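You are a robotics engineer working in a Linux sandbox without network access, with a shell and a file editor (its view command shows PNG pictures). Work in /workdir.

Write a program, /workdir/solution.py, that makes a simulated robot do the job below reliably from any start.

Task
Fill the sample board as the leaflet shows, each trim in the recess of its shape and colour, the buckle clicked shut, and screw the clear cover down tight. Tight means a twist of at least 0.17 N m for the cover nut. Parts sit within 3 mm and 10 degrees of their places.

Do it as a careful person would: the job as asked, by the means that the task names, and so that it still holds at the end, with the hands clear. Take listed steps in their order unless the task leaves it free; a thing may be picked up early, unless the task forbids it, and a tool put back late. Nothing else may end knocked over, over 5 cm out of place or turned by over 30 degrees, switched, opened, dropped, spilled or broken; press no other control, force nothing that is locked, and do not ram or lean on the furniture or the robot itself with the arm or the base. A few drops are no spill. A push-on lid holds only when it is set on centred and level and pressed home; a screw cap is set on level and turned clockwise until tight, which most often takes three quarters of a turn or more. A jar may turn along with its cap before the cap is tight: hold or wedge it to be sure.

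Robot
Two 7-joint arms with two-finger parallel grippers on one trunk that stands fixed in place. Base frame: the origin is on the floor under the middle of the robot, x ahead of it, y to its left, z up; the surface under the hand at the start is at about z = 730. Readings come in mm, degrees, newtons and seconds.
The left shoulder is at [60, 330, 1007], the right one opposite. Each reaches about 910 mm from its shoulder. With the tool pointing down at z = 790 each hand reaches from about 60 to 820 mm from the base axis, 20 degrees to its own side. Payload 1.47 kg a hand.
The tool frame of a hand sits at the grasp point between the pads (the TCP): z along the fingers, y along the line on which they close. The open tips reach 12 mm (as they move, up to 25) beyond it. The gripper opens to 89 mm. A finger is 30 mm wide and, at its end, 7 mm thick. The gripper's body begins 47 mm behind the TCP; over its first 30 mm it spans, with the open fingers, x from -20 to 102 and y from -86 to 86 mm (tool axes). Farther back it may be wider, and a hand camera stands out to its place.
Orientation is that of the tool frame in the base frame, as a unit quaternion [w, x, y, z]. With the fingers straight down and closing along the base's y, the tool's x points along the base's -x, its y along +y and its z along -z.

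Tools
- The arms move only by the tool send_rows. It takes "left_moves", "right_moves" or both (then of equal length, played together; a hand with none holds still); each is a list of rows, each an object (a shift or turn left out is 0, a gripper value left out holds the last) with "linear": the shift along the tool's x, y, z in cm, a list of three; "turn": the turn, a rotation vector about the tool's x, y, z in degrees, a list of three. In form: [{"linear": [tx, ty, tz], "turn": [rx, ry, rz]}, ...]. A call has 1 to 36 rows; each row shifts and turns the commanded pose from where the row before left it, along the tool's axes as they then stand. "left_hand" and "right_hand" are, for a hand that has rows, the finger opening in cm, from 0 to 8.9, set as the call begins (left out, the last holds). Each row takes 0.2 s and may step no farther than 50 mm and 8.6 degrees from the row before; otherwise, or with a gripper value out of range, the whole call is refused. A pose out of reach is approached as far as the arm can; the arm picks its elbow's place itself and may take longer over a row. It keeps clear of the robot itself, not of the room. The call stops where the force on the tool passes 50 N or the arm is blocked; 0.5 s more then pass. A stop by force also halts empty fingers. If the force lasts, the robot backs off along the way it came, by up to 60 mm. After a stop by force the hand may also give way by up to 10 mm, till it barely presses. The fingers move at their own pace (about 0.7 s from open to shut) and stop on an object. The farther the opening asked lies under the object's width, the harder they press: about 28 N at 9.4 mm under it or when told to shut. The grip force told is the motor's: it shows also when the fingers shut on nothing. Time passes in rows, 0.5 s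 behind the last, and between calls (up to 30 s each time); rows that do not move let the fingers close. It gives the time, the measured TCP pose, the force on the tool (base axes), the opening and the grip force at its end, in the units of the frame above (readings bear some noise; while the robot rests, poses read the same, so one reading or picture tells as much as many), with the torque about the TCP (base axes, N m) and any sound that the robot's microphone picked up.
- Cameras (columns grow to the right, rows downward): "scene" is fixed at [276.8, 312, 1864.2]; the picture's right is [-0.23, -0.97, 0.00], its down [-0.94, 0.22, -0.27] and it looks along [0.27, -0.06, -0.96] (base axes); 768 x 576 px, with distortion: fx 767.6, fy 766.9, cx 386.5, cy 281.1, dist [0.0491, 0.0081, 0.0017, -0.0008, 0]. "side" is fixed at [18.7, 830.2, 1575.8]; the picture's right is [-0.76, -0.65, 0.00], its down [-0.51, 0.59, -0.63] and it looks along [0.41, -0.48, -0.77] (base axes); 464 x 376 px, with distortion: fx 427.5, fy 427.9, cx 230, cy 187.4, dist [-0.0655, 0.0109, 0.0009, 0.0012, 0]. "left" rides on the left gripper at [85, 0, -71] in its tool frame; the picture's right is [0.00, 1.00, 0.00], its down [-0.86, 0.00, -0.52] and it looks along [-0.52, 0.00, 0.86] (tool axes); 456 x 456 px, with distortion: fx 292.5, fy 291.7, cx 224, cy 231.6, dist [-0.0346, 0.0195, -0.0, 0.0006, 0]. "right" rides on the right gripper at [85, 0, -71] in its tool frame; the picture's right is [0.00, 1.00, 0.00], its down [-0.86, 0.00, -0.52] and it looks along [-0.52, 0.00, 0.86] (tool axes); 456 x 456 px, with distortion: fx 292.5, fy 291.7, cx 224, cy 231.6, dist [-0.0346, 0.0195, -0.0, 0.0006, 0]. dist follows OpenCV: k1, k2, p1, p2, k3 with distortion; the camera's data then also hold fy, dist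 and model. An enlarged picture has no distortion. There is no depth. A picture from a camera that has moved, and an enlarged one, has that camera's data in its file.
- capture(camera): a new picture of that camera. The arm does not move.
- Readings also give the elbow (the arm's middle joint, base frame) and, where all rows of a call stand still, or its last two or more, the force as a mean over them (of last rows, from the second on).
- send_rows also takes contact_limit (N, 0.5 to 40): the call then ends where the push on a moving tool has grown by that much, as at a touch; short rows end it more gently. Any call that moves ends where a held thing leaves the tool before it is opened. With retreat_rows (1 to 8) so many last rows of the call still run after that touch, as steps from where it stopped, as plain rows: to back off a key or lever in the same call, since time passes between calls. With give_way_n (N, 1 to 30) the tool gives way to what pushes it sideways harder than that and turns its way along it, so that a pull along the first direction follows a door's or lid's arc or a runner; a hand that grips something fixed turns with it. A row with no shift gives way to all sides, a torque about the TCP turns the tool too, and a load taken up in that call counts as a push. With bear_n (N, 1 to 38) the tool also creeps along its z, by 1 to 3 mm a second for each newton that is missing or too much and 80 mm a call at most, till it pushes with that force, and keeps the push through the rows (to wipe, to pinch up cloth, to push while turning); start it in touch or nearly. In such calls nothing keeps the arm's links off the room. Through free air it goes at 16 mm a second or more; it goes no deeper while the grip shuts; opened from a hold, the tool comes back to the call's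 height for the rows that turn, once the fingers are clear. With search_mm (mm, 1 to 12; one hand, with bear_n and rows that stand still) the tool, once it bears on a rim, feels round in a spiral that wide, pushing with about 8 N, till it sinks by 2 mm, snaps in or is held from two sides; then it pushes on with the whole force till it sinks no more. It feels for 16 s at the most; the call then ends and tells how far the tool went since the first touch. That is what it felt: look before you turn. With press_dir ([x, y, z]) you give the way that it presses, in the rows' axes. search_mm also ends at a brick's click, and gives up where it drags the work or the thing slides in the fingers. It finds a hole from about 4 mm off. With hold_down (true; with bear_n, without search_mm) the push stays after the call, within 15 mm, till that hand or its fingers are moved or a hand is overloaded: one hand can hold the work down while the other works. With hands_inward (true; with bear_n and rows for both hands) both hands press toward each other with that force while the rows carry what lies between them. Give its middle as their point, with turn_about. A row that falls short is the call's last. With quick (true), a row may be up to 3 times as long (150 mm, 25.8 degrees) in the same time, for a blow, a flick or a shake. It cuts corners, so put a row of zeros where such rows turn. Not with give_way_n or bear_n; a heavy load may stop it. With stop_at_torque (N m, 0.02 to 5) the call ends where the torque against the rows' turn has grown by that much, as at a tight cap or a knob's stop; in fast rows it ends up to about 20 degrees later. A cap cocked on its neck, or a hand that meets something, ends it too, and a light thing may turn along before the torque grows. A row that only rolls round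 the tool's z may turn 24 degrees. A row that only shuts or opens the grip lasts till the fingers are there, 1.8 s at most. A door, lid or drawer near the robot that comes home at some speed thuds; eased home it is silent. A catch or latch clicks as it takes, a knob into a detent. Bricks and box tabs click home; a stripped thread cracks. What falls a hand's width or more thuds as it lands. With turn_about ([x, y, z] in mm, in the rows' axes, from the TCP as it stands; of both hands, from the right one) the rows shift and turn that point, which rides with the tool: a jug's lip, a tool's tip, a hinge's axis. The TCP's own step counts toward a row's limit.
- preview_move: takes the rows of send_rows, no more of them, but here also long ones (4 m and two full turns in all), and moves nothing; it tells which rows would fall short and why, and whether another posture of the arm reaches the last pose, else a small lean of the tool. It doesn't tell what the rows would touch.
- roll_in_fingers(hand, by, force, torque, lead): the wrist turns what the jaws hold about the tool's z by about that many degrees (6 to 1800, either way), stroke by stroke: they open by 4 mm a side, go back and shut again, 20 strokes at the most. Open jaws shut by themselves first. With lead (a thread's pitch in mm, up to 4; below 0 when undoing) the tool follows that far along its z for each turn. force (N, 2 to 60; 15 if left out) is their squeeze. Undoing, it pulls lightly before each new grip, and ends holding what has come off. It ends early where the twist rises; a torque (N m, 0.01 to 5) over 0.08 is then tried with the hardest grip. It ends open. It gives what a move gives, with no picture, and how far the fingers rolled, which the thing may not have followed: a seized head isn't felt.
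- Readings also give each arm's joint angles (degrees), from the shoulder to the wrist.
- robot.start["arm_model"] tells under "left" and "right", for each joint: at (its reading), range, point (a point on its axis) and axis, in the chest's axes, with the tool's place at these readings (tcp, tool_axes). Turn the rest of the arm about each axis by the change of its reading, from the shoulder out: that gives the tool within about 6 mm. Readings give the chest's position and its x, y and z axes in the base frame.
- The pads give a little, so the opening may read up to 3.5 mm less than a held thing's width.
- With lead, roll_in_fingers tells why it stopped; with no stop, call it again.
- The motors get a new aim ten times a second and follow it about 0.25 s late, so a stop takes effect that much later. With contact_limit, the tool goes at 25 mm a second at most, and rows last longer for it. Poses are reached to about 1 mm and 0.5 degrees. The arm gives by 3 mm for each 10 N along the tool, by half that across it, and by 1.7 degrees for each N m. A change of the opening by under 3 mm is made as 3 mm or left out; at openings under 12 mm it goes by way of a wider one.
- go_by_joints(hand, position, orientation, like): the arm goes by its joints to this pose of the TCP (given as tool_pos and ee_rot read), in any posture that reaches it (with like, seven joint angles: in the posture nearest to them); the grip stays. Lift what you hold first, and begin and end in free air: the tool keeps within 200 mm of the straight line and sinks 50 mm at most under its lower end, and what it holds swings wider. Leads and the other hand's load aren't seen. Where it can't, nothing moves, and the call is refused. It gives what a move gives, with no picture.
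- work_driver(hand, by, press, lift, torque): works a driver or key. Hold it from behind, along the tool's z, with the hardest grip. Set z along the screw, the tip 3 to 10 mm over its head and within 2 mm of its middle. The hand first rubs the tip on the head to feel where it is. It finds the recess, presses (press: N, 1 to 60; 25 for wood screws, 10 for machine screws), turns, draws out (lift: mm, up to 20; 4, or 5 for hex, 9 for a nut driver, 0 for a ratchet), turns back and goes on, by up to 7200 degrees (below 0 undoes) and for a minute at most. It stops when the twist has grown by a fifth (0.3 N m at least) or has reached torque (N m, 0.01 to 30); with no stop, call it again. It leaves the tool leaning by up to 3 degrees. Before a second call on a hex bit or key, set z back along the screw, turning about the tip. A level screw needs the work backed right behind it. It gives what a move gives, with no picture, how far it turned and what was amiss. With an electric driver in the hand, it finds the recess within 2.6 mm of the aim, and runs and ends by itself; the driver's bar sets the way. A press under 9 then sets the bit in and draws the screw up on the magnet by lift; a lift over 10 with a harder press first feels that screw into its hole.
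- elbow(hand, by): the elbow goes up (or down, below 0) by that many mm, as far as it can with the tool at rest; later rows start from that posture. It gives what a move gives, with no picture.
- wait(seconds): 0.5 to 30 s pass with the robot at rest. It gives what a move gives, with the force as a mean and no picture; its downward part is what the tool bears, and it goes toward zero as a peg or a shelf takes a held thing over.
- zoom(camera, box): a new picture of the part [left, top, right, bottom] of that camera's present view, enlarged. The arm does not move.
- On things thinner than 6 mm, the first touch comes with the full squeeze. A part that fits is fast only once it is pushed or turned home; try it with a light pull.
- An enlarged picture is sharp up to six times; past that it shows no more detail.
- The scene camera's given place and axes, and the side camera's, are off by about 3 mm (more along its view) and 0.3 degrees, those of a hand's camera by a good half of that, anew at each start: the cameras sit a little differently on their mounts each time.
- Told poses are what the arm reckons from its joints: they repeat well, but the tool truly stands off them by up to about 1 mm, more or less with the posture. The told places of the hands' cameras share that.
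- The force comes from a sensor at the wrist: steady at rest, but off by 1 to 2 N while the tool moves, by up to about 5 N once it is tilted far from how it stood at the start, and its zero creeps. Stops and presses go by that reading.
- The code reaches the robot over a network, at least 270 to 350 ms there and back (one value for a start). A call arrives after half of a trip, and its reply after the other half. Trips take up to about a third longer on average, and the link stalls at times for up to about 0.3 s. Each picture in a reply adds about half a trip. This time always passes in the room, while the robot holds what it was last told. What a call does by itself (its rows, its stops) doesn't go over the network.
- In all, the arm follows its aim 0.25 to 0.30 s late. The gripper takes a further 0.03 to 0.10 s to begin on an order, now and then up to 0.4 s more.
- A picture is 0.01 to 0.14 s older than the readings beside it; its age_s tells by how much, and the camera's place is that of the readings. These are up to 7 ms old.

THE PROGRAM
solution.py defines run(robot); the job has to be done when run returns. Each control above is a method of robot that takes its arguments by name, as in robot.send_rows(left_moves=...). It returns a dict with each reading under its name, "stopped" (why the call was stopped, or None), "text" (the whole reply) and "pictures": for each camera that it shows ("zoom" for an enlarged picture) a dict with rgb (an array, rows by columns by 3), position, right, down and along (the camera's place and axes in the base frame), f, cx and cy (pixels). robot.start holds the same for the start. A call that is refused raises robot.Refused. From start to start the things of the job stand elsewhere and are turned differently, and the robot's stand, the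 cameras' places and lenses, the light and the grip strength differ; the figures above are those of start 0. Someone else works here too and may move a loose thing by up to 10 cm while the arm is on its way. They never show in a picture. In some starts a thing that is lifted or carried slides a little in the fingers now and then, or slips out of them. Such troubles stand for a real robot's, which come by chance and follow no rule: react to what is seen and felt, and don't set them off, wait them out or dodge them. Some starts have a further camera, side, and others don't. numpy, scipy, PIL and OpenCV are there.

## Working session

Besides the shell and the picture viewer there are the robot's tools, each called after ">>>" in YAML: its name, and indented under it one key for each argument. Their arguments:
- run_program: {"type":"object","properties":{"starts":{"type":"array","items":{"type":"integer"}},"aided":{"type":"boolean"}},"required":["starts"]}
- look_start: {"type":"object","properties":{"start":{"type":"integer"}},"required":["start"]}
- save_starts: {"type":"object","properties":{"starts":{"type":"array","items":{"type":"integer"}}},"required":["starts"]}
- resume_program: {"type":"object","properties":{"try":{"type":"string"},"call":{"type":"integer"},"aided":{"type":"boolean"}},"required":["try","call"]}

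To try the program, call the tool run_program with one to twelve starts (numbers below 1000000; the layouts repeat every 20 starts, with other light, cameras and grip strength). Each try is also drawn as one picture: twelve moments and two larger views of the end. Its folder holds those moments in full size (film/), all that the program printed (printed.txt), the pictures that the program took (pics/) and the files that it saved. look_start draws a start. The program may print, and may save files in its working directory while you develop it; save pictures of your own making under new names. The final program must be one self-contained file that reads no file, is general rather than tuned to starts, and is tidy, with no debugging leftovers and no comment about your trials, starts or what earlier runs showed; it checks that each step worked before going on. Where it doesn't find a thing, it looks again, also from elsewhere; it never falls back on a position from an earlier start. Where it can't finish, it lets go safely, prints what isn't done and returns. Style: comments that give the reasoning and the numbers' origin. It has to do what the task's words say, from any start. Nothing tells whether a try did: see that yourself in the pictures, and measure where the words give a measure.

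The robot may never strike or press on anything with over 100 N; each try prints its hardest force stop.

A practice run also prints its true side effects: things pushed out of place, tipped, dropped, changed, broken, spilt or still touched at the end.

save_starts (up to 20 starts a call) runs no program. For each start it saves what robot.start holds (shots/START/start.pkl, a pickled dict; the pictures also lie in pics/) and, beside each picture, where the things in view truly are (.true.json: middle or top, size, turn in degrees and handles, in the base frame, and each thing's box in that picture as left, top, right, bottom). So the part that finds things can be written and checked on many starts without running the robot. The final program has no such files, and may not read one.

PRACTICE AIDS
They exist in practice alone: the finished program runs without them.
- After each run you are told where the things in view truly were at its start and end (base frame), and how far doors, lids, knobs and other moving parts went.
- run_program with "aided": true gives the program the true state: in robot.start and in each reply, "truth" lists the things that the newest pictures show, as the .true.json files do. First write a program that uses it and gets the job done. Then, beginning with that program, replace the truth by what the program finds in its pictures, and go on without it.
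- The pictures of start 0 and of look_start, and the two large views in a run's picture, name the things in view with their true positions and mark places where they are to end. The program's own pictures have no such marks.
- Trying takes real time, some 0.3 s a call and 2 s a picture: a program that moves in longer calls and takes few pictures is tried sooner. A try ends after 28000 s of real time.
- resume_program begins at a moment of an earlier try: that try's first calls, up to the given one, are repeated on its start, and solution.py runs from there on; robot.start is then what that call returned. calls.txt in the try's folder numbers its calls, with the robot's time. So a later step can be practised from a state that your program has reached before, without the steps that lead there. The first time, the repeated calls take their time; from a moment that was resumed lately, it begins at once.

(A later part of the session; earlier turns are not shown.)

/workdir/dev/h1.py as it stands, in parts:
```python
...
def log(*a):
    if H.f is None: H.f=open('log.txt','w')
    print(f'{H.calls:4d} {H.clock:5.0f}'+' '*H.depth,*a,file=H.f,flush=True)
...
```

>>> run_program:
  starts: [51,53,56]
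  aided: true

```text
start 51: the program ran to its end; ended at 4276 s after 1813 calls; force stops 1, the hardest at 50 N; side effects: none; picture: runs/027_start51/film.png
truly, at the start (base frame, mm): sample rope lock middle [228.0, -37.0, 736.0], turned -157.0 degrees; sample rope lock middle [334.0, -82.0, 736.0], turned 1.0 degrees; sample rope lock middle [268.0, 48.0, 736.0], turned 90.0 degrees; sample rope lock middle [313.0, -336.0, 736.0], turned -160.0 degrees; sample rope lock middle [329.0, -149.0, 736.0], turned 121.0 degrees; narrow ladder buckle middle [402.0, -150.0, 753.0], turned -91.0 degrees; medium ladder buckle middle [401.0, -210.0, 753.0], turned -91.0 degrees; wide ladder buckle middle [403.0, -75.0, 753.0], turned -91.0 degrees; narrow strap ring middle [468.0, -66.0, 752.0], turned -91.0 degrees; medium strap ring middle [466.0, -211.0, 752.0], turned -91.0 degrees; wide strap ring middle [467.0, -136.0, 752.0], turned -91.0 degrees; barrel toggle middle [613.0, -213.0, 743.0], turned 149.0 degrees; barrel toggle middle [286.0, -269.0, 743.0], turned -70.0 degrees; barrel toggle middle [590.0, -131.0, 743.0], turned 107.0 degrees; buckle socket middle [215.0, -113.0, 737.0], turned -2.0 degrees; board cover middle [453.0, 517.0, 743.0], turned 164.0 degrees
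truly, at the end (base frame, mm): sample rope lock middle [488.0, 250.0, 748.0], turned -90.0 degrees; sample rope lock middle [489.0, 200.0, 748.0], turned -90.0 degrees; sample rope lock middle [489.0, 151.0, 748.0], turned -90.0 degrees; sample rope lock middle [492.0, 101.0, 749.0], turned -94.0 degrees; sample rope lock middle [489.0, 51.0, 748.0], turned 90.0 degrees; narrow ladder buckle middle [245.0, 94.0, 734.0], turned -97.0 degrees; medium ladder buckle middle [427.0, 230.0, 746.0], turned -90.0 degrees; wide ladder buckle middle [427.0, 183.0, 746.0], turned -90.0 degrees; narrow strap ring middle [427.0, 129.0, 745.0], turned -90.0 degrees; medium strap ring middle [364.0, -155.0, 743.0], turned -88.0 degrees; wide strap ring middle [358.0, -22.0, 733.0], turned -99.0 degrees; barrel toggle middle [356.0, 254.0, 755.0], turned 90.0 degrees; barrel toggle middle [357.0, 216.0, 755.0], turned -91.0 degrees; barrel toggle middle [357.0, 179.0, 755.0], turned -89.0 degrees; buckle socket middle [182.0, -79.0, 737.0], turned -7.0 degrees; board cover middle [453.0, 517.0, 743.0], turned 164.0 degrees

start 53: the program ran to its end; ended at 4017 s after 1690 calls; force stops 1, the hardest at 50 N; side effects: none; picture: runs/027_start53/film.png
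truly, at the start (base frame, mm): sample rope lock middle [326.0, -139.0, 736.0], turned -145.0 degrees; sample rope lock middle [257.0, 43.0, 736.0], turned -75.0 degrees; sample rope lock middle [387.0, 105.0, 736.0], turned -100.0 degrees; sample rope lock middle [362.0, -63.0, 736.0], turned 44.0 degrees; sample rope lock middle [673.0, -75.0, 736.0], turned 6.0 degrees; narrow ladder buckle middle [463.0, -6.0, 753.0], turned -85.0 degrees; medium ladder buckle middle [467.0, -66.0, 753.0], turned -85.0 degrees; wide ladder buckle middle [456.0, 68.0, 753.0], turned -85.0 degrees; narrow strap ring middle [520.0, 83.0, 752.0], turned -85.0 degrees; medium strap ring middle [532.0, -61.0, 752.0], turned -85.0 degrees; wide strap ring middle [526.0, 14.0, 752.0], turned -85.0 degrees; barrel toggle middle [351.0, -61.0, 754.0], turned -57.0 degrees; barrel toggle middle [356.0, 51.0, 743.0], turned -172.0 degrees; barrel toggle middle [713.0, -76.0, 743.0], turned -63.0 degrees; buckle socket middle [365.0, 19.0, 737.0], turned -11.0 degrees; board cover middle [406.0, 594.0, 743.0], turned 6.0 degrees
truly, at the end (base frame, mm): sample rope lock middle [538.0, 401.0, 748.0], turned -90.0 degrees; sample rope lock middle [537.0, 351.0, 748.0], turned -90.0 degrees; sample rope lock middle [538.0, 301.0, 748.0], turned 90.0 degrees; sample rope lock middle [538.0, 251.0, 748.0], turned 90.0 degrees; sample rope lock middle [538.0, 200.0, 748.0], turned 90.0 degrees; narrow ladder buckle middle [477.0, 419.0, 746.0], turned 90.0 degrees; medium ladder buckle middle [476.0, 381.0, 746.0], turned -90.0 degrees; wide ladder buckle middle [476.0, 334.0, 746.0], turned -90.0 degrees; narrow strap ring middle [496.0, 134.0, 739.0], turned 112.0 degrees; medium strap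 ring middle [527.0, 138.0, 733.0], turned -5.0 degrees; wide strap ring middle [477.0, 189.0, 745.0], turned -90.0 degrees; barrel toggle middle [407.0, 404.0, 755.0], turned -90.0 degrees; barrel toggle middle [466.0, 133.0, 737.0], turned -39.0 degrees; barrel toggle middle [406.0, 328.0, 755.0], turned -88.0 degrees; buckle socket middle [531.0, 137.0, 751.0], turned 35.0 degrees; board cover middle [406.0, 594.0, 743.0], turned 6.0 degrees

start 56: the program ran to its end; ended at 2694 s after 1310 calls; force stops 0; side effects: none; picture: runs/027_start56/film.png
truly, at the start (base frame, mm): sample rope lock middle [402.0, 90.0, 736.0], turned 130.0 degrees; sample rope lock middle [408.0, -206.0, 736.0], turned -21.0 degrees; sample rope lock middle [445.0, -18.0, 736.0], turned 3.0 degrees; sample rope lock middle [543.0, -243.0, 736.0], turned -114.0 degrees; sample rope lock middle [478.0, -133.0, 736.0], turned -78.0 degrees; narrow ladder buckle middle [545.0, -50.0, 753.0], turned -90.0 degrees; medium ladder buckle middle [545.0, -110.0, 753.0], turned -90.0 degrees; wide ladder buckle middle [545.0, 25.0, 753.0], turned -90.0 degrees; narrow strap ring middle [610.0, 35.0, 752.0], turned -90.0 degrees; medium strap ring middle [610.0, -110.0, 752.0], turned -90.0 degrees; wide strap ring middle [610.0, -35.0, 752.0], turned -90.0 degrees; barrel toggle middle [362.0, -57.0, 743.0], turned -168.0 degrees; barrel toggle middle [413.0, 22.0, 743.0], turned 122.0 degrees; barrel toggle middle [596.0, -170.0, 737.0], turned -170.0 degrees; buckle socket middle [375.0, -112.0, 737.0], turned -12.0 degrees; board cover middle [544.0, 570.0, 743.0], turned -6.0 degrees
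truly, at the end (base frame, mm): sample rope lock middle [637.0, 354.0, 748.0], turned 91.0 degrees; sample rope lock middle [637.0, 305.0, 748.0], turned -90.0 degrees; sample rope lock middle [638.0, 255.0, 748.0], turned -89.0 degrees; sample rope lock middle [638.0, 205.0, 748.0], turned -90.0 degrees; sample rope lock middle [639.0, 156.0, 748.0], turned -90.0 degrees; narrow ladder buckle middle [575.0, 372.0, 746.0], turned -89.0 degrees; medium ladder buckle middle [576.0, 334.0, 746.0], turned -89.0 degrees; wide ladder buckle middle [575.0, 288.0, 746.0], turned -89.0 degrees; narrow strap ring middle [576.0, 232.0, 745.0], turned 90.0 degrees; medium strap ring middle [577.0, 193.0, 745.0], turned -90.0 degrees; wide strap ring middle [577.0, 144.0, 745.0], turned -89.0 degrees; barrel toggle middle [505.0, 357.0, 755.0], turned -87.0 degrees; barrel toggle middle [505.0, 320.0, 755.0], turned 90.0 degrees; barrel toggle middle [505.0, 282.0, 755.0], turned -92.0 degrees; buckle socket middle [506.0, 212.0, 749.0], turned -180.0 degrees; board cover middle [544.0, 570.0, 743.0], turned -6.0 degrees
```

```bash
cd /workdir; cat > dev/su.sh <<'E'
#!/bin/bash
# per thing: counts of setback kinds
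for f in /workdir/runs/$1*/log.txt; do echo "== $(basename $(dirname $f))"; grep "PRINT" $f | sed -E 's/^ *([0-9]+) +[0-9]+ !! PRINT (Setback with the )?/\1|/' | awk -F'|' '{k=$2; if(!(k in n)){o[++m]=k; f[k]=$1} n[k]++} END{for(i=1;i<=m;i++) print f[o[i]], n[o[i]]"x", o[i]}' | grep -vE "^[0-9]+ 1x .*has slipped" | sed -E 's/: the [0-9a-z ]*(lock|ring|buckle|socket|plug|toggle|nut) (is|has)/: \2/' | cut -c1-130; grep "force on the tool passed" $f | cut -c1-120; done
E
chmod +x dev/su.sh; dev/su.sh 027
```

```text
== 027_start51
269 2x white rope lock: has slipped.
386 1x 38 mm strap ring: is where no hand can get at it.
422 6x 38 mm strap ring: is not where it was.
692 6x 25 mm strap ring: is not where it was.
874 1x 25 mm strap ring: is not where it was.
980 1x 38 mm ladder buckle: is not where it was.
1081 3x 20 mm ladder buckle: is not where it was.
1103 2x 20 mm ladder buckle: is not where it was.
1123 2x 20 mm ladder buckle: the fingers met something beside the 20 mm ladder buckle.
1293 2x buckle socket: has slipped.
1314 3x buckle socket: is not where it was.
1335 3x buckle socket: is not where it was.
1589 1x purple toggle: is not where it was.
1643 1x purple toggle: is not where it was.
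1686 1x orange toggle: is not where it was.
1751 1x orange toggle: is not where it was.
1773 1x orange toggle: is not where it was.
1813 1x Not done: 38 mm strap ring, 25 mm strap ring, 20 mm ladder buckle, buckle socket, buckle plug.
== 027_start53
92 1x blue rope lock: is not where it was.
470 7x 25 mm strap ring: is not where it was.
727 6x 20 mm strap ring: is not where it was.
749 1x 20 mm strap ring: is not where it was.
929 2x 38 mm ladder buckle: has slipped.
991 1x 38 mm ladder buckle: is not where it was.
1013 1x 38 mm ladder buckle: is not where it was.
1058 1x 25 mm ladder buckle: is not where it was.
1106 1x 25 mm ladder buckle: is not where it was.
1239 2x buckle socket: is not where it was.
1260 5x buckle socket: is not where it was.
1491 2x purple toggle: is not where it was.
1512 3x purple toggle: is not where it was.
1568 1x purple toggle: is not where it was.
1588 1x purple toggle: the fingers met something beside the purple toggle.
1690 1x Not done: 25 mm strap ring, 20 mm strap ring, buckle socket, purple toggle, buckle plug.
1554  3697 !! stopped send_rows stopped in row 1 (left hand): the force on the tool passed its limit at 50 N (the readin
== 027_start56
128 1x green rope lock: is not where it was.
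175 2x green rope lock: the fingers met something beside the green rope lock.
751 2x 20 mm ladder buckle: has slipped.
772 1x 20 mm ladder buckle: is where no hand can get at it.
810 1x 20 mm ladder buckle: the board is not where it was.
857 1x 20 mm ladder buckle: is not where it was.
1064 2x purple toggle: has slipped.
1252 1x buckle plug: the board is not where it was.
1310 1x The board is filled and its cover is tight.
```

```bash
cd /workdir && ls && ls src dev && wc -l src/* && cat dev/build.sh && cat dev/lg.sh && cat dev/sub.py
```

```text
dev
pics
runs
shots
solution.py
src
start0
dev:
ba.npy
ba.py
build.sh
c1.py
c2.py
c3.py
c4.py
c5.py
c6.py
c7.py
c8.py
col.py
core.py
d1.py
d2.py
d3.py
d4.py
d5.py
d6.py
d7.py
d8.py
d9.py
dims.py
dims2.py
e1.py
e2.py
e3.py
e4.py
e_buckle.py
e_cover.py
ev.sh
ext.py
f1.py
f2.py
f3.py
f4.py
f5.py
f6.py
f7.py
fake.py
fing.npy
fing.py
fing2.py
fing3.py
g1.py
g2.py
g3.py
g4.py
g5.py
g6.py
g7.py
g8.py
geo.py
h0.py
h1.py
joined.py
k.py
lg.sh
lib0.py
m0.png
m1.png
m2.png
m3.png
m4.png
mont.py
orthos.npy
p1.py
p2.py
p3.py
p4.py
p5.py
p6.py
p7.py
parts.py
rec.py
see.py
src_025
su.sh
sub.py
t1.py
t2.py
t3.py
tog.pkl
tr.py
v.png
v1.png
vw.py

src:
a_geometry.py
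b_vision.py
c_finding.py
d_arm.py
e_bench.py
f_handler.py
g_job.py
   277 src/a_geometry.py
   184 src/b_vision.py
   340 src/c_finding.py
   319 src/d_arm.py
   364 src/e_bench.py
   281 src/f_handler.py
   362 src/g_job.py
  2127 total
#!/bin/bash
# usage: build.sh [dev harness files...]
cd /workdir; cat src/*.py "$@" > solution.py; python3 -m py_compile solution.py && wc -l solution.py; rm -rf __pycache__
#!/bin/bash
# usage: lg.sh run [grep pattern] [width]
for f in /workdir/runs/$1*/log.txt; do echo "== $(basename $(dirname $f))"; grep -E "${2:-.}" $f | sed 's/  */ /g; s/\[ /[/g; s/ \]/]/g; s/np.float64//g; s/array//g' | cut -c1-${3:-190}; done
def sub(path, old, new):
    s=open(path).read(); assert s.count(old)==1,(path,old,s.count(old)); open(path,'w').write(s.replace(old,new))
A,B,C,D,E,F,G=['/workdir/src/'+n+'.py' for n in 'a_geometry b_vision c_finding d_arm e_bench f_handler g_job'.split()]
H='/workdir/dev/h1.py'
```

```bash
cd /workdir && cat src/a_geometry* src/b_*
```

```text
"""Fill the sample board, click the buckle shut and screw the cover down.

The scene camera tells roughly where things lie.  Every grasp and every fit is
then measured with the camera of the hand that does it, by laying a model of
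the part over the edges in an enlarged picture.

Lengths are in mm and angles in degrees.  A pose is a 4 x 4 matrix in the base
frame's axes, with z counted from the table top.  Sizes of things were measured
in rectified close-ups unless a comment names another source.
"""
import itertools
from collections import namedtuple
from contextlib import suppress
from functools import cache, cached_property

import cv2
import numpy as np
from numpy.linalg import inv, norm
from scipy.spatial import ConvexHull
from scipy.spatial.transform import Rotation


class Setback(Exception):
    """A step did not work; it may be tried again."""


# ---------------------------------------------------------------- geometry

def shift(x=0.0, y=0.0, z=0.0):
    pose = np.eye(4)
    pose[:3, 3] = x, y, z
    return pose


def turn(x=0.0, y=0.0, z=0.0):
    """The pose turned by a rotation vector."""
    pose = np.eye(4)
    pose[:3, :3] = cv2.Rodrigues(np.radians([float(x), float(y), float(z)]))[0]
    return pose


def level(x, y, z, yaw):
    return shift(x, y, z) @ turn(z=yaw)


def apply(pose, points):
    return np.asarray(points, float) @ pose[:3, :3].T + pose[:3, 3]


def rotation_of(pose):
    return Rotation.from_matrix(pose[:3, :3]).as_rotvec(degrees=True)


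def between(first, last, share):
    way, swing = last[:3, 3] - first[:3, 3], rotation_of(inv(first) @ last)
    return shift(*way * share) @ first @ turn(*swing * share)


def bearing(vector):
    return np.degrees(np.arctan2(vector[1], vector[0]))


def yaw_of(pose):
    """Read off the y axis, which stays level when a hand leans or a part lies."""
    return bearing(pose[:3, 1]) - 90


def tilt_of(pose):
    return np.degrees(np.arccos(np.clip(pose[2, 2], -1, 1)))


def wrap(angle, period=360):
    return (angle + period / 2) % period - period / 2


def apart(first, second):
    """The distance between two poses, seen from above."""
    return norm(first[:2, 3] - second[:2, 3])


def arc(radius, first=0, last=360, centre=(0, 0), step=10):
    angles = np.radians(np.linspace(first, last, int(abs(last - first) / step) + 1))
    return np.c_[np.cos(angles), np.sin(angles)] * radius + centre


def rounded(left, right, low, high, low_radius=0.0, high_radius=None):
    """A rectangle with round corners."""
    a, b = low_radius, low_radius if high_radius is None else high_radius
    return np.vstack([arc(b, 0, 90, (right - b, high - b)), arc(b, 90, 180, (left + b, high - b)),
                      arc(a, 180, 270, (left + a, low + a)), arc(a, 270, 360, (right - a, low + a))])


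def at_height(loop, z):
    return np.c_[np.asarray(loop, float), np.full(len(loop), float(z))]


def prism(loop, low, high):
    return np.vstack([at_height(loop, low), at_height(loop, high)])


def box(xs, ys, zs):
    return np.array(list(itertools.product(xs, ys, zs)), float)


def lathe(*profile, centre=(0, 0)):
    """A round solid from (radius, height) pairs."""
    return np.vstack([at_height(arc(radius, centre=centre), z) for radius, z in profile])


def hull_order(points):
    return cv2.convexHull(np.ascontiguousarray(points[:, :2], np.float32), returnPoints=False)[:, 0]


def hull(points):
    return points[hull_order(points), :2]


def grown(loop, margin):
    """The convex hull of a loop, wider by a margin all round."""
    return hull((hull(loop)[:, None] + arc(margin, step=15)).reshape(-1, 2))


def depth_inside(polygon, points):
    """How far points lie inside a convex polygon as hull() gives it; negative outside."""
    sides = np.roll(polygon, -1, 0) - polygon
    long_enough = norm(sides, axis=1) > 1e-3
    sides, corners = sides[long_enough], polygon[long_enough]
    inward = np.c_[-sides[:, 1], sides[:, 0]] / norm(sides, axis=1)[:, None]
    return (points[..., :2] @ inward.T - (corners * inward).sum(1)).min(-1)


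# ---------------------------------------------------------------- the things

class Shape:
    """A thing's form, standing on z = 0 and turned as it goes on the board.

    solids  corner points of the convex pieces that it is made of
    marks   closed lines that show as edges, on its underside (z = 0) or on upward faces
    free    how much of its foot the finger tips leave free
    handle  how far from its middle, along x, the fingers take it
    """

    def __init__(self, solids, marks=(), free=0.0, handle=0.0, is_round=False):
        self.solids, self.marks, self.free, self.round = list(solids), list(marks), free, is_round
        self.rests = (0, 90, 180) if is_round else (0,)     # turns about y in which it may come to rest
        self.points = np.vstack(self.solids)
        self.length, self.width, _ = np.ptp(self.points, axis=0)
        self.height = self.points[:, 2].max()
        self.middle = np.array([0, 0, self.height / 2])
        self.handle = self.middle + (handle, 0, 0)
        self.radius = norm(self.points - self.middle, axis=1).max()

    def at(self, pose):
        return [apply(pose, solid) for solid in self.solids]

    def resting(self, x, y, floor, yaw, rest=0):
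        """Its pose when it rests on a floor with its middle over x, y."""
        pose = turn(z=yaw) @ turn(y=rest) @ shift(*-self.middle)
        return shift(x, y, floor - apply(pose, self.points)[:, 2].min()) @ pose

    @cached_property
    def skin(self):
        """Points spread over its surface."""
        corners = np.vstack([solid[ConvexHull(solid).simplices] for solid in self.solids])
        points = np.linspace(corners, np.roll(corners, 1, 1), 13)[:-1].reshape(-1, 3)
        return points[np.unique(np.rint(points * (1, 1, 1.5)), axis=0, return_index=True)[1]]


def rope_lock():
    """A superelliptic body with two cord holes, and a thinner plunger that stands out."""
    circle = arc(1, step=6)
    oval = np.sign(circle) * abs(circle) ** (2 / 2.7)
    body, rim = oval * (21.05, 14.5) + (0, 4.3), oval * (20.7, 14.15) + (0, 4.3)
    tab, tab_rim = rounded(-18, 18, -18.5, 0, 9, 0), rounded(-17.7, 17.7, -18.2, 0, 8.7, 0)
    solids = [np.vstack([prism(body, 0.35, 10.75), prism(rim, 0, 11.1)]),
              np.vstack([prism(tab, 2.7, 8.5), prism(tab_rim, 2.4, 8.8)])]
    holes = [at_height(arc(3.95, centre=(u, 0.6)), 10.8) for u in (-9.65, 9.65)]
    return Shape(solids, holes + [at_height((body + rim) / 2, 11)], free=4.5)


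def strap_ring(strap):
    """A half circle on 10 mm of straight side, with a wall of 4.5 mm."""
    u, v = strap / 2 + 4.5, strap / 4 + 7.25
    hole = rounded(4.5 - u, u - 4.5, 4.5 - v, v - 4.5, 0.3, u - 4.5)
    outline = rounded(-u, u, -v, v, 2.5, u)
    return Shape([prism(outline, 0, 6)], [at_height(hole, 6), at_height(outline, 6)], free=2.0)


def ladder_buckle(strap):
    """A plate 8 mm wider than its strap, with two slots by its square end."""
    u, v = strap / 2 + 4, 0.275 * strap + 11
    slots = [at_height(rounded(4 - u, u - 4, low - v, high - v, 1.5), 8)
             for low, high in ((4.4, 8.6), (12.6, 17.3))]
    outline = rounded(-u, u, -v, v, 3, 9)
    return Shape([prism(outline, 0, 8)], slots + [at_height(outline, 8)], free=3.2)


def mirrored(half):
    half = np.array(half, float)
    return np.vstack([half, half[::-1] * (1, -1)])


def buckle_socket():
    """Tail, waist and mouth; the mouth opens toward +x."""
    tail, mouth = [(-19.95, 11), (-10, 16), (-5.9, 16)], [(7.3, 16), (19.85, 16)]
    notch = arc(7.4, -150, -30, (0.6, 19.45))
    pieces = [tail + [notch[3]], [(-8, 12.15), (8, 12.15)], [notch[-4]] + mouth]
    slot = at_height(rounded(-16.15, -12.45, -10.1, 10.1, 0.8), 13.1)
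    return Shape([prism(mirrored(piece), 0.1, 13.3) for piece in pieces], [slot], free=5.0)


def buckle_plug():
    """A slotted head with three prongs toward -x."""
    prong = np.array([(5, 9.5), (-12.3, 9.5), (-22.8, 7.7), (-22.8, 9.5), (-18.1, 12.8), (5, 12.8)])
    pieces = [prong[[0, 1, 4, 5]], prong[[1, 2, 3, 4]] + [(1, 0), (0, 0), (0, 0), (0.3, 0)]]
    solids = [prism(piece * (1, side), 0.5, 6.8) for piece in pieces for side in (1, -1)]
    solids += [prism(rounded(-18, 7, -2.5, 2.5, 2), 0.5, 6.8),
               prism(rounded(4, 22.8, -15.9, 15.9, 3), 0, 7.2)]
    slots = [at_height(rounded(u, u + 3.7, -12.5, 12.5, 1), 7.2) for u in (8.5, 15)]
    return Shape(solids, slots, free=1.5, handle=20)


LOCK, SOCKET, PLUG = rope_lock(), buckle_socket(), buckle_plug()
SOCKET_HALF, PLUG_HALF = SOCKET.length / 2, PLUG.length / 2
PLUG_HOME = shift(15.9, 0, 3.1)     # the plug in the socket's frame when the buckle is shut
RINGS = {strap: strap_ring(strap) for strap in (38, 25, 20)}
LADDERS = {strap: ladder_buckle(strap) for strap in (38, 25, 20)}
TOGGLE = Shape([lathe((6.55, 0), (7.5, 1.5), (7.5, 17), (6.75, 18)), lathe((5.2, 17), (5.2, 22)),
                lathe((6.8, 21.85), (6.8, 24.55), (5.1, 26))], free=9.0, is_round=True)
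NUT = Shape([lathe((6.8, 0), (6.8, 5)), lathe((10.75, 3.8), (10.75, 12.4), (10.4, 12.8))],
            [lathe(circle) for circle in ((3.4, 12.8), (10.4, 12.8), (3.4, 0), (6.8, 0))],
            free=4.0, is_round=True)

# The rings and ladder buckles wait on the two rails of a wooden rack.
RACK_TOP, RAIL_TOP, RAILS = 12.0, 19.0, np.array([2.0, -63.0])
RACK = Shape([prism(rounded(-115, 115, -90, 90), 0, RACK_TOP)]
             + [prism(rounded(-110, 110, y - 7, y + 7), RACK_TOP, RAIL_TOP) for y in RAILS])

# The board's own frame has its origin on the table under its middle, x along its
# rows (to the right as one reads it) and y toward the row of rope locks.
BOARD_HALF, BOARD_TOP, RECESS_DEPTH = np.array([148.0, 107.0]), 15.0, 3.0
POST_TOP, COVER_THICK = 41.0, 3.0
STUDS = np.array([(137.0, 96.0), (-137.0, -96.0)])
POSTS = np.vstack([STUDS, STUDS * (1, -1)])
POST = lathe((6, BOARD_TOP), (6, POST_TOP - 0.5), (5.5, POST_TOP))
STUD = Shape([lathe((3, 0), (3, 12), (2, 13))], [lathe((2, 13))])      # stands on its post
THREAD_START = 8.4      # how high over the post a nut rests before it is turned
BOARD = Shape([prism(rounded(-148, 148, -107, 107), 0, BOARD_TOP)]
              + [POST + (*post, 0) for post in POSTS] + [STUD.points + (*stud, POST_TOP) for stud in STUDS],
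              [at_height(rounded(-148, 148, -107, 107), BOARD_TOP)])
# The clear cover shows by its dark frame, the rings round its holes and its knob.
KNOB = Shape([lathe((12, 10), (12, 22.7), (9.7, 25))], free=7.0, is_round=True)
PANE = box(np.linspace(-146, 146, 20), np.linspace(-105, 105, 15), (0,))    # tells what it would touch
COVER = Shape([np.vstack([prism(rounded(-148, 148, -107, 107, 5), 0, COVER_THICK), PANE])],
              [at_height(rounded(-144, 144, -103, 103), COVER_THICK)]
              + [lathe((radius, COVER_THICK), centre=stud) for radius in (3.9, 5.9) for stud in STUDS])

Trim = namedtuple("Trim", "name shape colour seat")     # seat: its pose in the board's frame


def trims():
    """What goes into the recesses, in the leaflet's order."""
    floor = BOARD_TOP - RECESS_DEPTH
    for colour, x in (("blue", 100), ("green", 50), ("yellow", 0), ("red", -50), ("white", -100)):
        yield Trim(f"{colour} rope lock", LOCK, colour, shift(x, 73.45, floor))
    for strap, x in ((38, 111), (25, 62), (20, 22)):
        yield Trim(f"{strap} mm strap ring", RINGS[strap], "black", shift(x, 12, floor))
    for strap, x in ((38, -33), (25, -80), (20, -118)):
        yield Trim(f"{strap} mm ladder buckle", LADDERS[strap], "black", shift(x, 12, floor))
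    yield Trim("buckle socket", SOCKET, "black", shift(42, -58, floor))
    for colour, x in (("pink", -28), ("purple", -66), ("orange", -104)):
        yield Trim(f"{colour} toggle", TOGGLE, colour, shift(x, -58, floor))


# A recess has its trim's outline with this much play all round.
RIMS = [at_height(grown(apply(trim.seat, trim.shape.points), 0.6 if trim.shape.round else 0.85),
                  BOARD_TOP) for trim in trims()]


# ---------------------------------------------------------------- pictures

class View:
    """An undistorted picture and the pose of its camera (x right, y down, z ahead)."""

    def __init__(self, rgb, pose, focal, centre, table=None):
        self.rgb, self.pose, self.focal, self.centre = rgb, pose, focal, np.array(centre, float)
        self.table = table_tone(rgb, otherwise=table)
        self.size = np.array(rgb.shape[1::-1])
        self.blind = np.zeros(rgb.shape[:2], bool)      # where the robot hides the room
        self.slabs = []     # outline and height of what may hide low things behind it

    def project(self, points):
        seen = (np.asarray(points, float) - self.pose[:3, 3]) @ self.pose[:3, :3]
        return self.centre + self.focal * seen[..., :2] / np.maximum(seen[..., 2:], 5.0)

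    def on_plane(self, pixels, z):
        """Where the rays through some pixels meet a level plane."""
        flat = (np.asarray(pixels, float) - self.centre) / self.focal
        rays = flat @ self.pose[:3, :2].T + self.pose[:3, 2]
        return self.pose[:3, 3] + rays * (z - self.pose[2, 3]) / np.minimum(rays[..., 2:], -1e-3)

    def pixel_size(self, points):
        return (np.asarray(points, float) - self.pose[:3, 3]) @ self.pose[:3, 2] / self.focal

    def shows(self, points):
        pixels = np.rint(self.project(points)).astype(int)
        within = ((pixels >= 2) & (pixels < self.size - 2)).all(-1)
        pixels = np.clip(pixels, 0, self.size - 1)
        return within & ~self.blind[pixels[..., 1], pixels[..., 0]]

    def shows_past_slabs(self, points):
        shown, pixels = self.shows(points), self.project(points)
        for outline, top in self.slabs:
            shown &= (points[:, 2] > top - 2) | (depth_inside(outline, self.on_plane(pixels, top)) < 0)
        return shown

    def mask(self, solids):
        """The pixels that convex solids cover."""
        mask = np.zeros(self.rgb.shape[:2], np.uint8)
        for solid in solids:
            fill(mask, self.project(solid))
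        return mask > 0

    @cached_property
    def smooth(self):
        return cv2.GaussianBlur(self.rgb.astype(np.float32), (0, 0), 0.9)


def fill(image, pixels, value=1):
    corners = np.rint(np.clip(hull(pixels), -2e4, 2e4) * 16).astype(np.int32)
    cv2.fillConvexPoly(image, corners, value, shift=4)


def sample(image, pixels, how=cv2.INTER_LINEAR, border=cv2.BORDER_REPLICATE):
    return cv2.remap(image, pixels.astype(np.float32), None, how, borderMode=border)


def disc(radius):
    return cv2.getStructuringElement(cv2.MORPH_ELLIPSE, (2 * int(round(radius)) + 1,) * 2)


def vertex(before, peak, after):
    """Where a parabola through three samples peaks, from the middle one."""
    return np.clip((before - after) / np.minimum(2 * (before - 2 * peak + after), -1e-9), -1, 1)


def along_loop(loop, pixels, step):
    """Evenly spread points of a closed line, and its normals there in the picture."""
    sides = np.roll(pixels, -1, 0) - pixels
    lengths = norm(sides, axis=1) + 1e-9
    ends = np.cumsum(lengths)
    stations = np.arange(step / 2, ends[-1], step)
    side = np.searchsorted(ends, stations)
    share = (1 - (ends[side] - stations) / lengths[side])[:, None]
    points = loop[side] * (1 - share) + np.roll(loop, -1, 0)[side] * share
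    return points, (sides[:, ::-1] * (1, -1) / lengths[:, None])[side]


def visible_edges(view, shape, pose, spacing=None):
    """Points of a shape's outline and marks as a camera sees them, with their normals."""
    step = (spacing or min(shape.radius / 20, 2.5)) / max(view.pixel_size(pose[:3, 3]), 0.02)
    outlines = []
    for solid in shape.solids:
        pixels = view.project(apply(pose, solid))
        order = hull_order(pixels)
        outlines.append((solid[order], pixels[order]))
    found = []
    for loop, pixels in outlines:
        points, normals = along_loop(loop, pixels, step)
        beyond = view.project(apply(pose, points)) + normals
        outer = np.ones(len(points), bool)
        for _, other in outlines:
            outer &= depth_inside(other, beyond) < 0
        found.append((points[outer], normals[outer]))
    eye = apply(inv(pose), view.pose[:3, 3])
    found += [along_loop(mark, view.project(apply(pose, mark)), step) for mark in shape.marks
              if (eye[2] if mark[0, 2] > 0 else -eye[2]) > 0.3 * norm(eye)]
    return tuple(np.vstack(column) for column in zip(*found))


def proud_edges(view, shape, pose):
    """The edges of a trim that show when its foot is in a recess."""
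    points, normals = visible_edges(view, shape, pose)
    proud = points[:, 2] > RECESS_DEPTH - 0.5
    return points[proud], normals[proud]


def recess_edges(view, _, board):
    """The bounds of the recesses' floors: the rim on the camera's side, the wall's foot opposite."""
    eye, found = apply(inv(board), view.pose[:3, 3]), []
    for rim in RIMS:
        points, outward = along_loop(rim, rim[:, :2], 1.5)
        points[((eye - points)[:, :2] * outward).sum(1) < 0, 2] -= RECESS_DEPTH
        ahead = points + at_height(outward[:, ::-1] * (-0.1, 0.1), 0)
        sides = view.project(apply(board, ahead)) - view.project(apply(board, points))
        found.append((points, sides[:, ::-1] * (1, -1) / (norm(sides, axis=1)[:, None] + 1e-9)))
    return tuple(np.vstack(column) for column in zip(*found))


def nearest_edges(view, pixels, normals, reach):
    """How far along each normal the likeliest edge lies (pixels), and how plain it is (0 to 1)."""
    half = int(np.ceil(1.6 * reach)) + 2
    offsets = np.arange(-half, half + 0.1, 0.5)
    lines = pixels[:, None] + offsets[:, None] * normals[:, None]
    sideways = (normals[:, ::-1] * (1, -1))[:, None]
    colours = sum(sample(view.smooth, lines + k * sideways) for k in (-1.5, 0, 1.5)) / 3
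    slope = norm(colours[:, 2:] - colours[:, :-2], axis=2)
    # Contrast is taken against the brightness, so that edges in shadow count as well.
    # Grain stays under 0.02; from 0.12 on an edge is plain and only nearness decides.
    contrast = (slope / (norm(colours[:, 1:-1], axis=2) + 25))[:, 1:-1]
    peak = (slope[:, 1:-1] >= slope[:, :-2]) & (slope[:, 1:-1] > slope[:, 2:]) & (contrast > 0.02)
    merit = peak * np.minimum(contrast, 0.12) * np.exp(-0.5 * (offsets[2:-2] / reach) ** 2)
    best, rows = merit.argmax(1), np.arange(len(pixels))
    fine = vertex(slope[rows, best], slope[rows, best + 1], slope[rows, best + 2])
    return offsets[best + 2] + fine / 2, np.minimum((peak * contrast)[rows, best] / 0.06, 1)


Fit = namedtuple("Fit", "pose support")     # support: the share of the edges that were found

# How far a fit may move a thing along and about x, y and z, as standard deviations.
ON_FLOOR = (10, 10, 0, 0, 0, 20)
ANY_WAY = (10, 10, 10, 15, 15, 20)


def refine(views, shape, pose, freedom=ON_FLOOR, reach=2.0, axes=np.eye(3), edges=visible_edges):
    """Move a shape until its edges lie on those in the pictures, looking ever nearer."""
    spread = np.maximum(np.r_[freedom[:3], np.radians(freedom[3:])], 1e-6)
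    moved, support = np.zeros(6), 0.0
    for near in np.geomspace(reach, 0.25, 7):
        slopes, misses, slack, plain = [], [], [], []
        middle = apply(pose, shape.middle)
        for view in views:
            points, normals = edges(view, shape, pose)
            points = apply(pose, points)
            shown = view.shows_past_slabs(points)
            if shown.sum() < 8:
                continue
            points, normals = points[shown], normals[shown]
            pixels, size = view.project(points), view.pixel_size(points)
            offsets, strengths = nearest_edges(view, pixels, normals, max(near / size.mean(), 1.2))
            outward = (normals * (pixels - view.centre)).sum(1) / view.focal
            across = np.c_[normals, -outward] @ view.pose[:3, :3].T
            slopes.append(np.c_[across @ axes, np.cross(points - middle, across) @ axes])
            misses.append(offsets * size)
            slack.append(np.maximum(0.25, 0.9 * size))
            plain.append(strengths)
        if not slopes:
            return Fit(pose, 0.0)
        slopes, misses, slack, plain = map(np.concatenate, (slopes, misses, slack, plain))
        step = np.zeros(6)
        for _ in range(4):
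            # Neighbouring points err alike: all together count as 20 readings.
            weights = 20 * plain / len(plain) / (slack / 2.5) ** 2
            weights = weights / (1 + ((misses - slopes @ step) / np.maximum(near / 2, slack / 2)) ** 2)
            step = np.linalg.solve((slopes.T * weights) @ slopes + np.diag(spread ** -2.0),
                                   (slopes.T * weights) @ misses - moved / spread ** 2)
        moved += step
        pose = (shift(*(middle + axes @ step[:3])) @ turn(*np.degrees(axes @ step[3:]))
                @ shift(*-middle) @ pose)
        support = np.mean(plain / (1 + ((misses - slopes @ step) / slack) ** 4))
    return Fit(pose, support)
```

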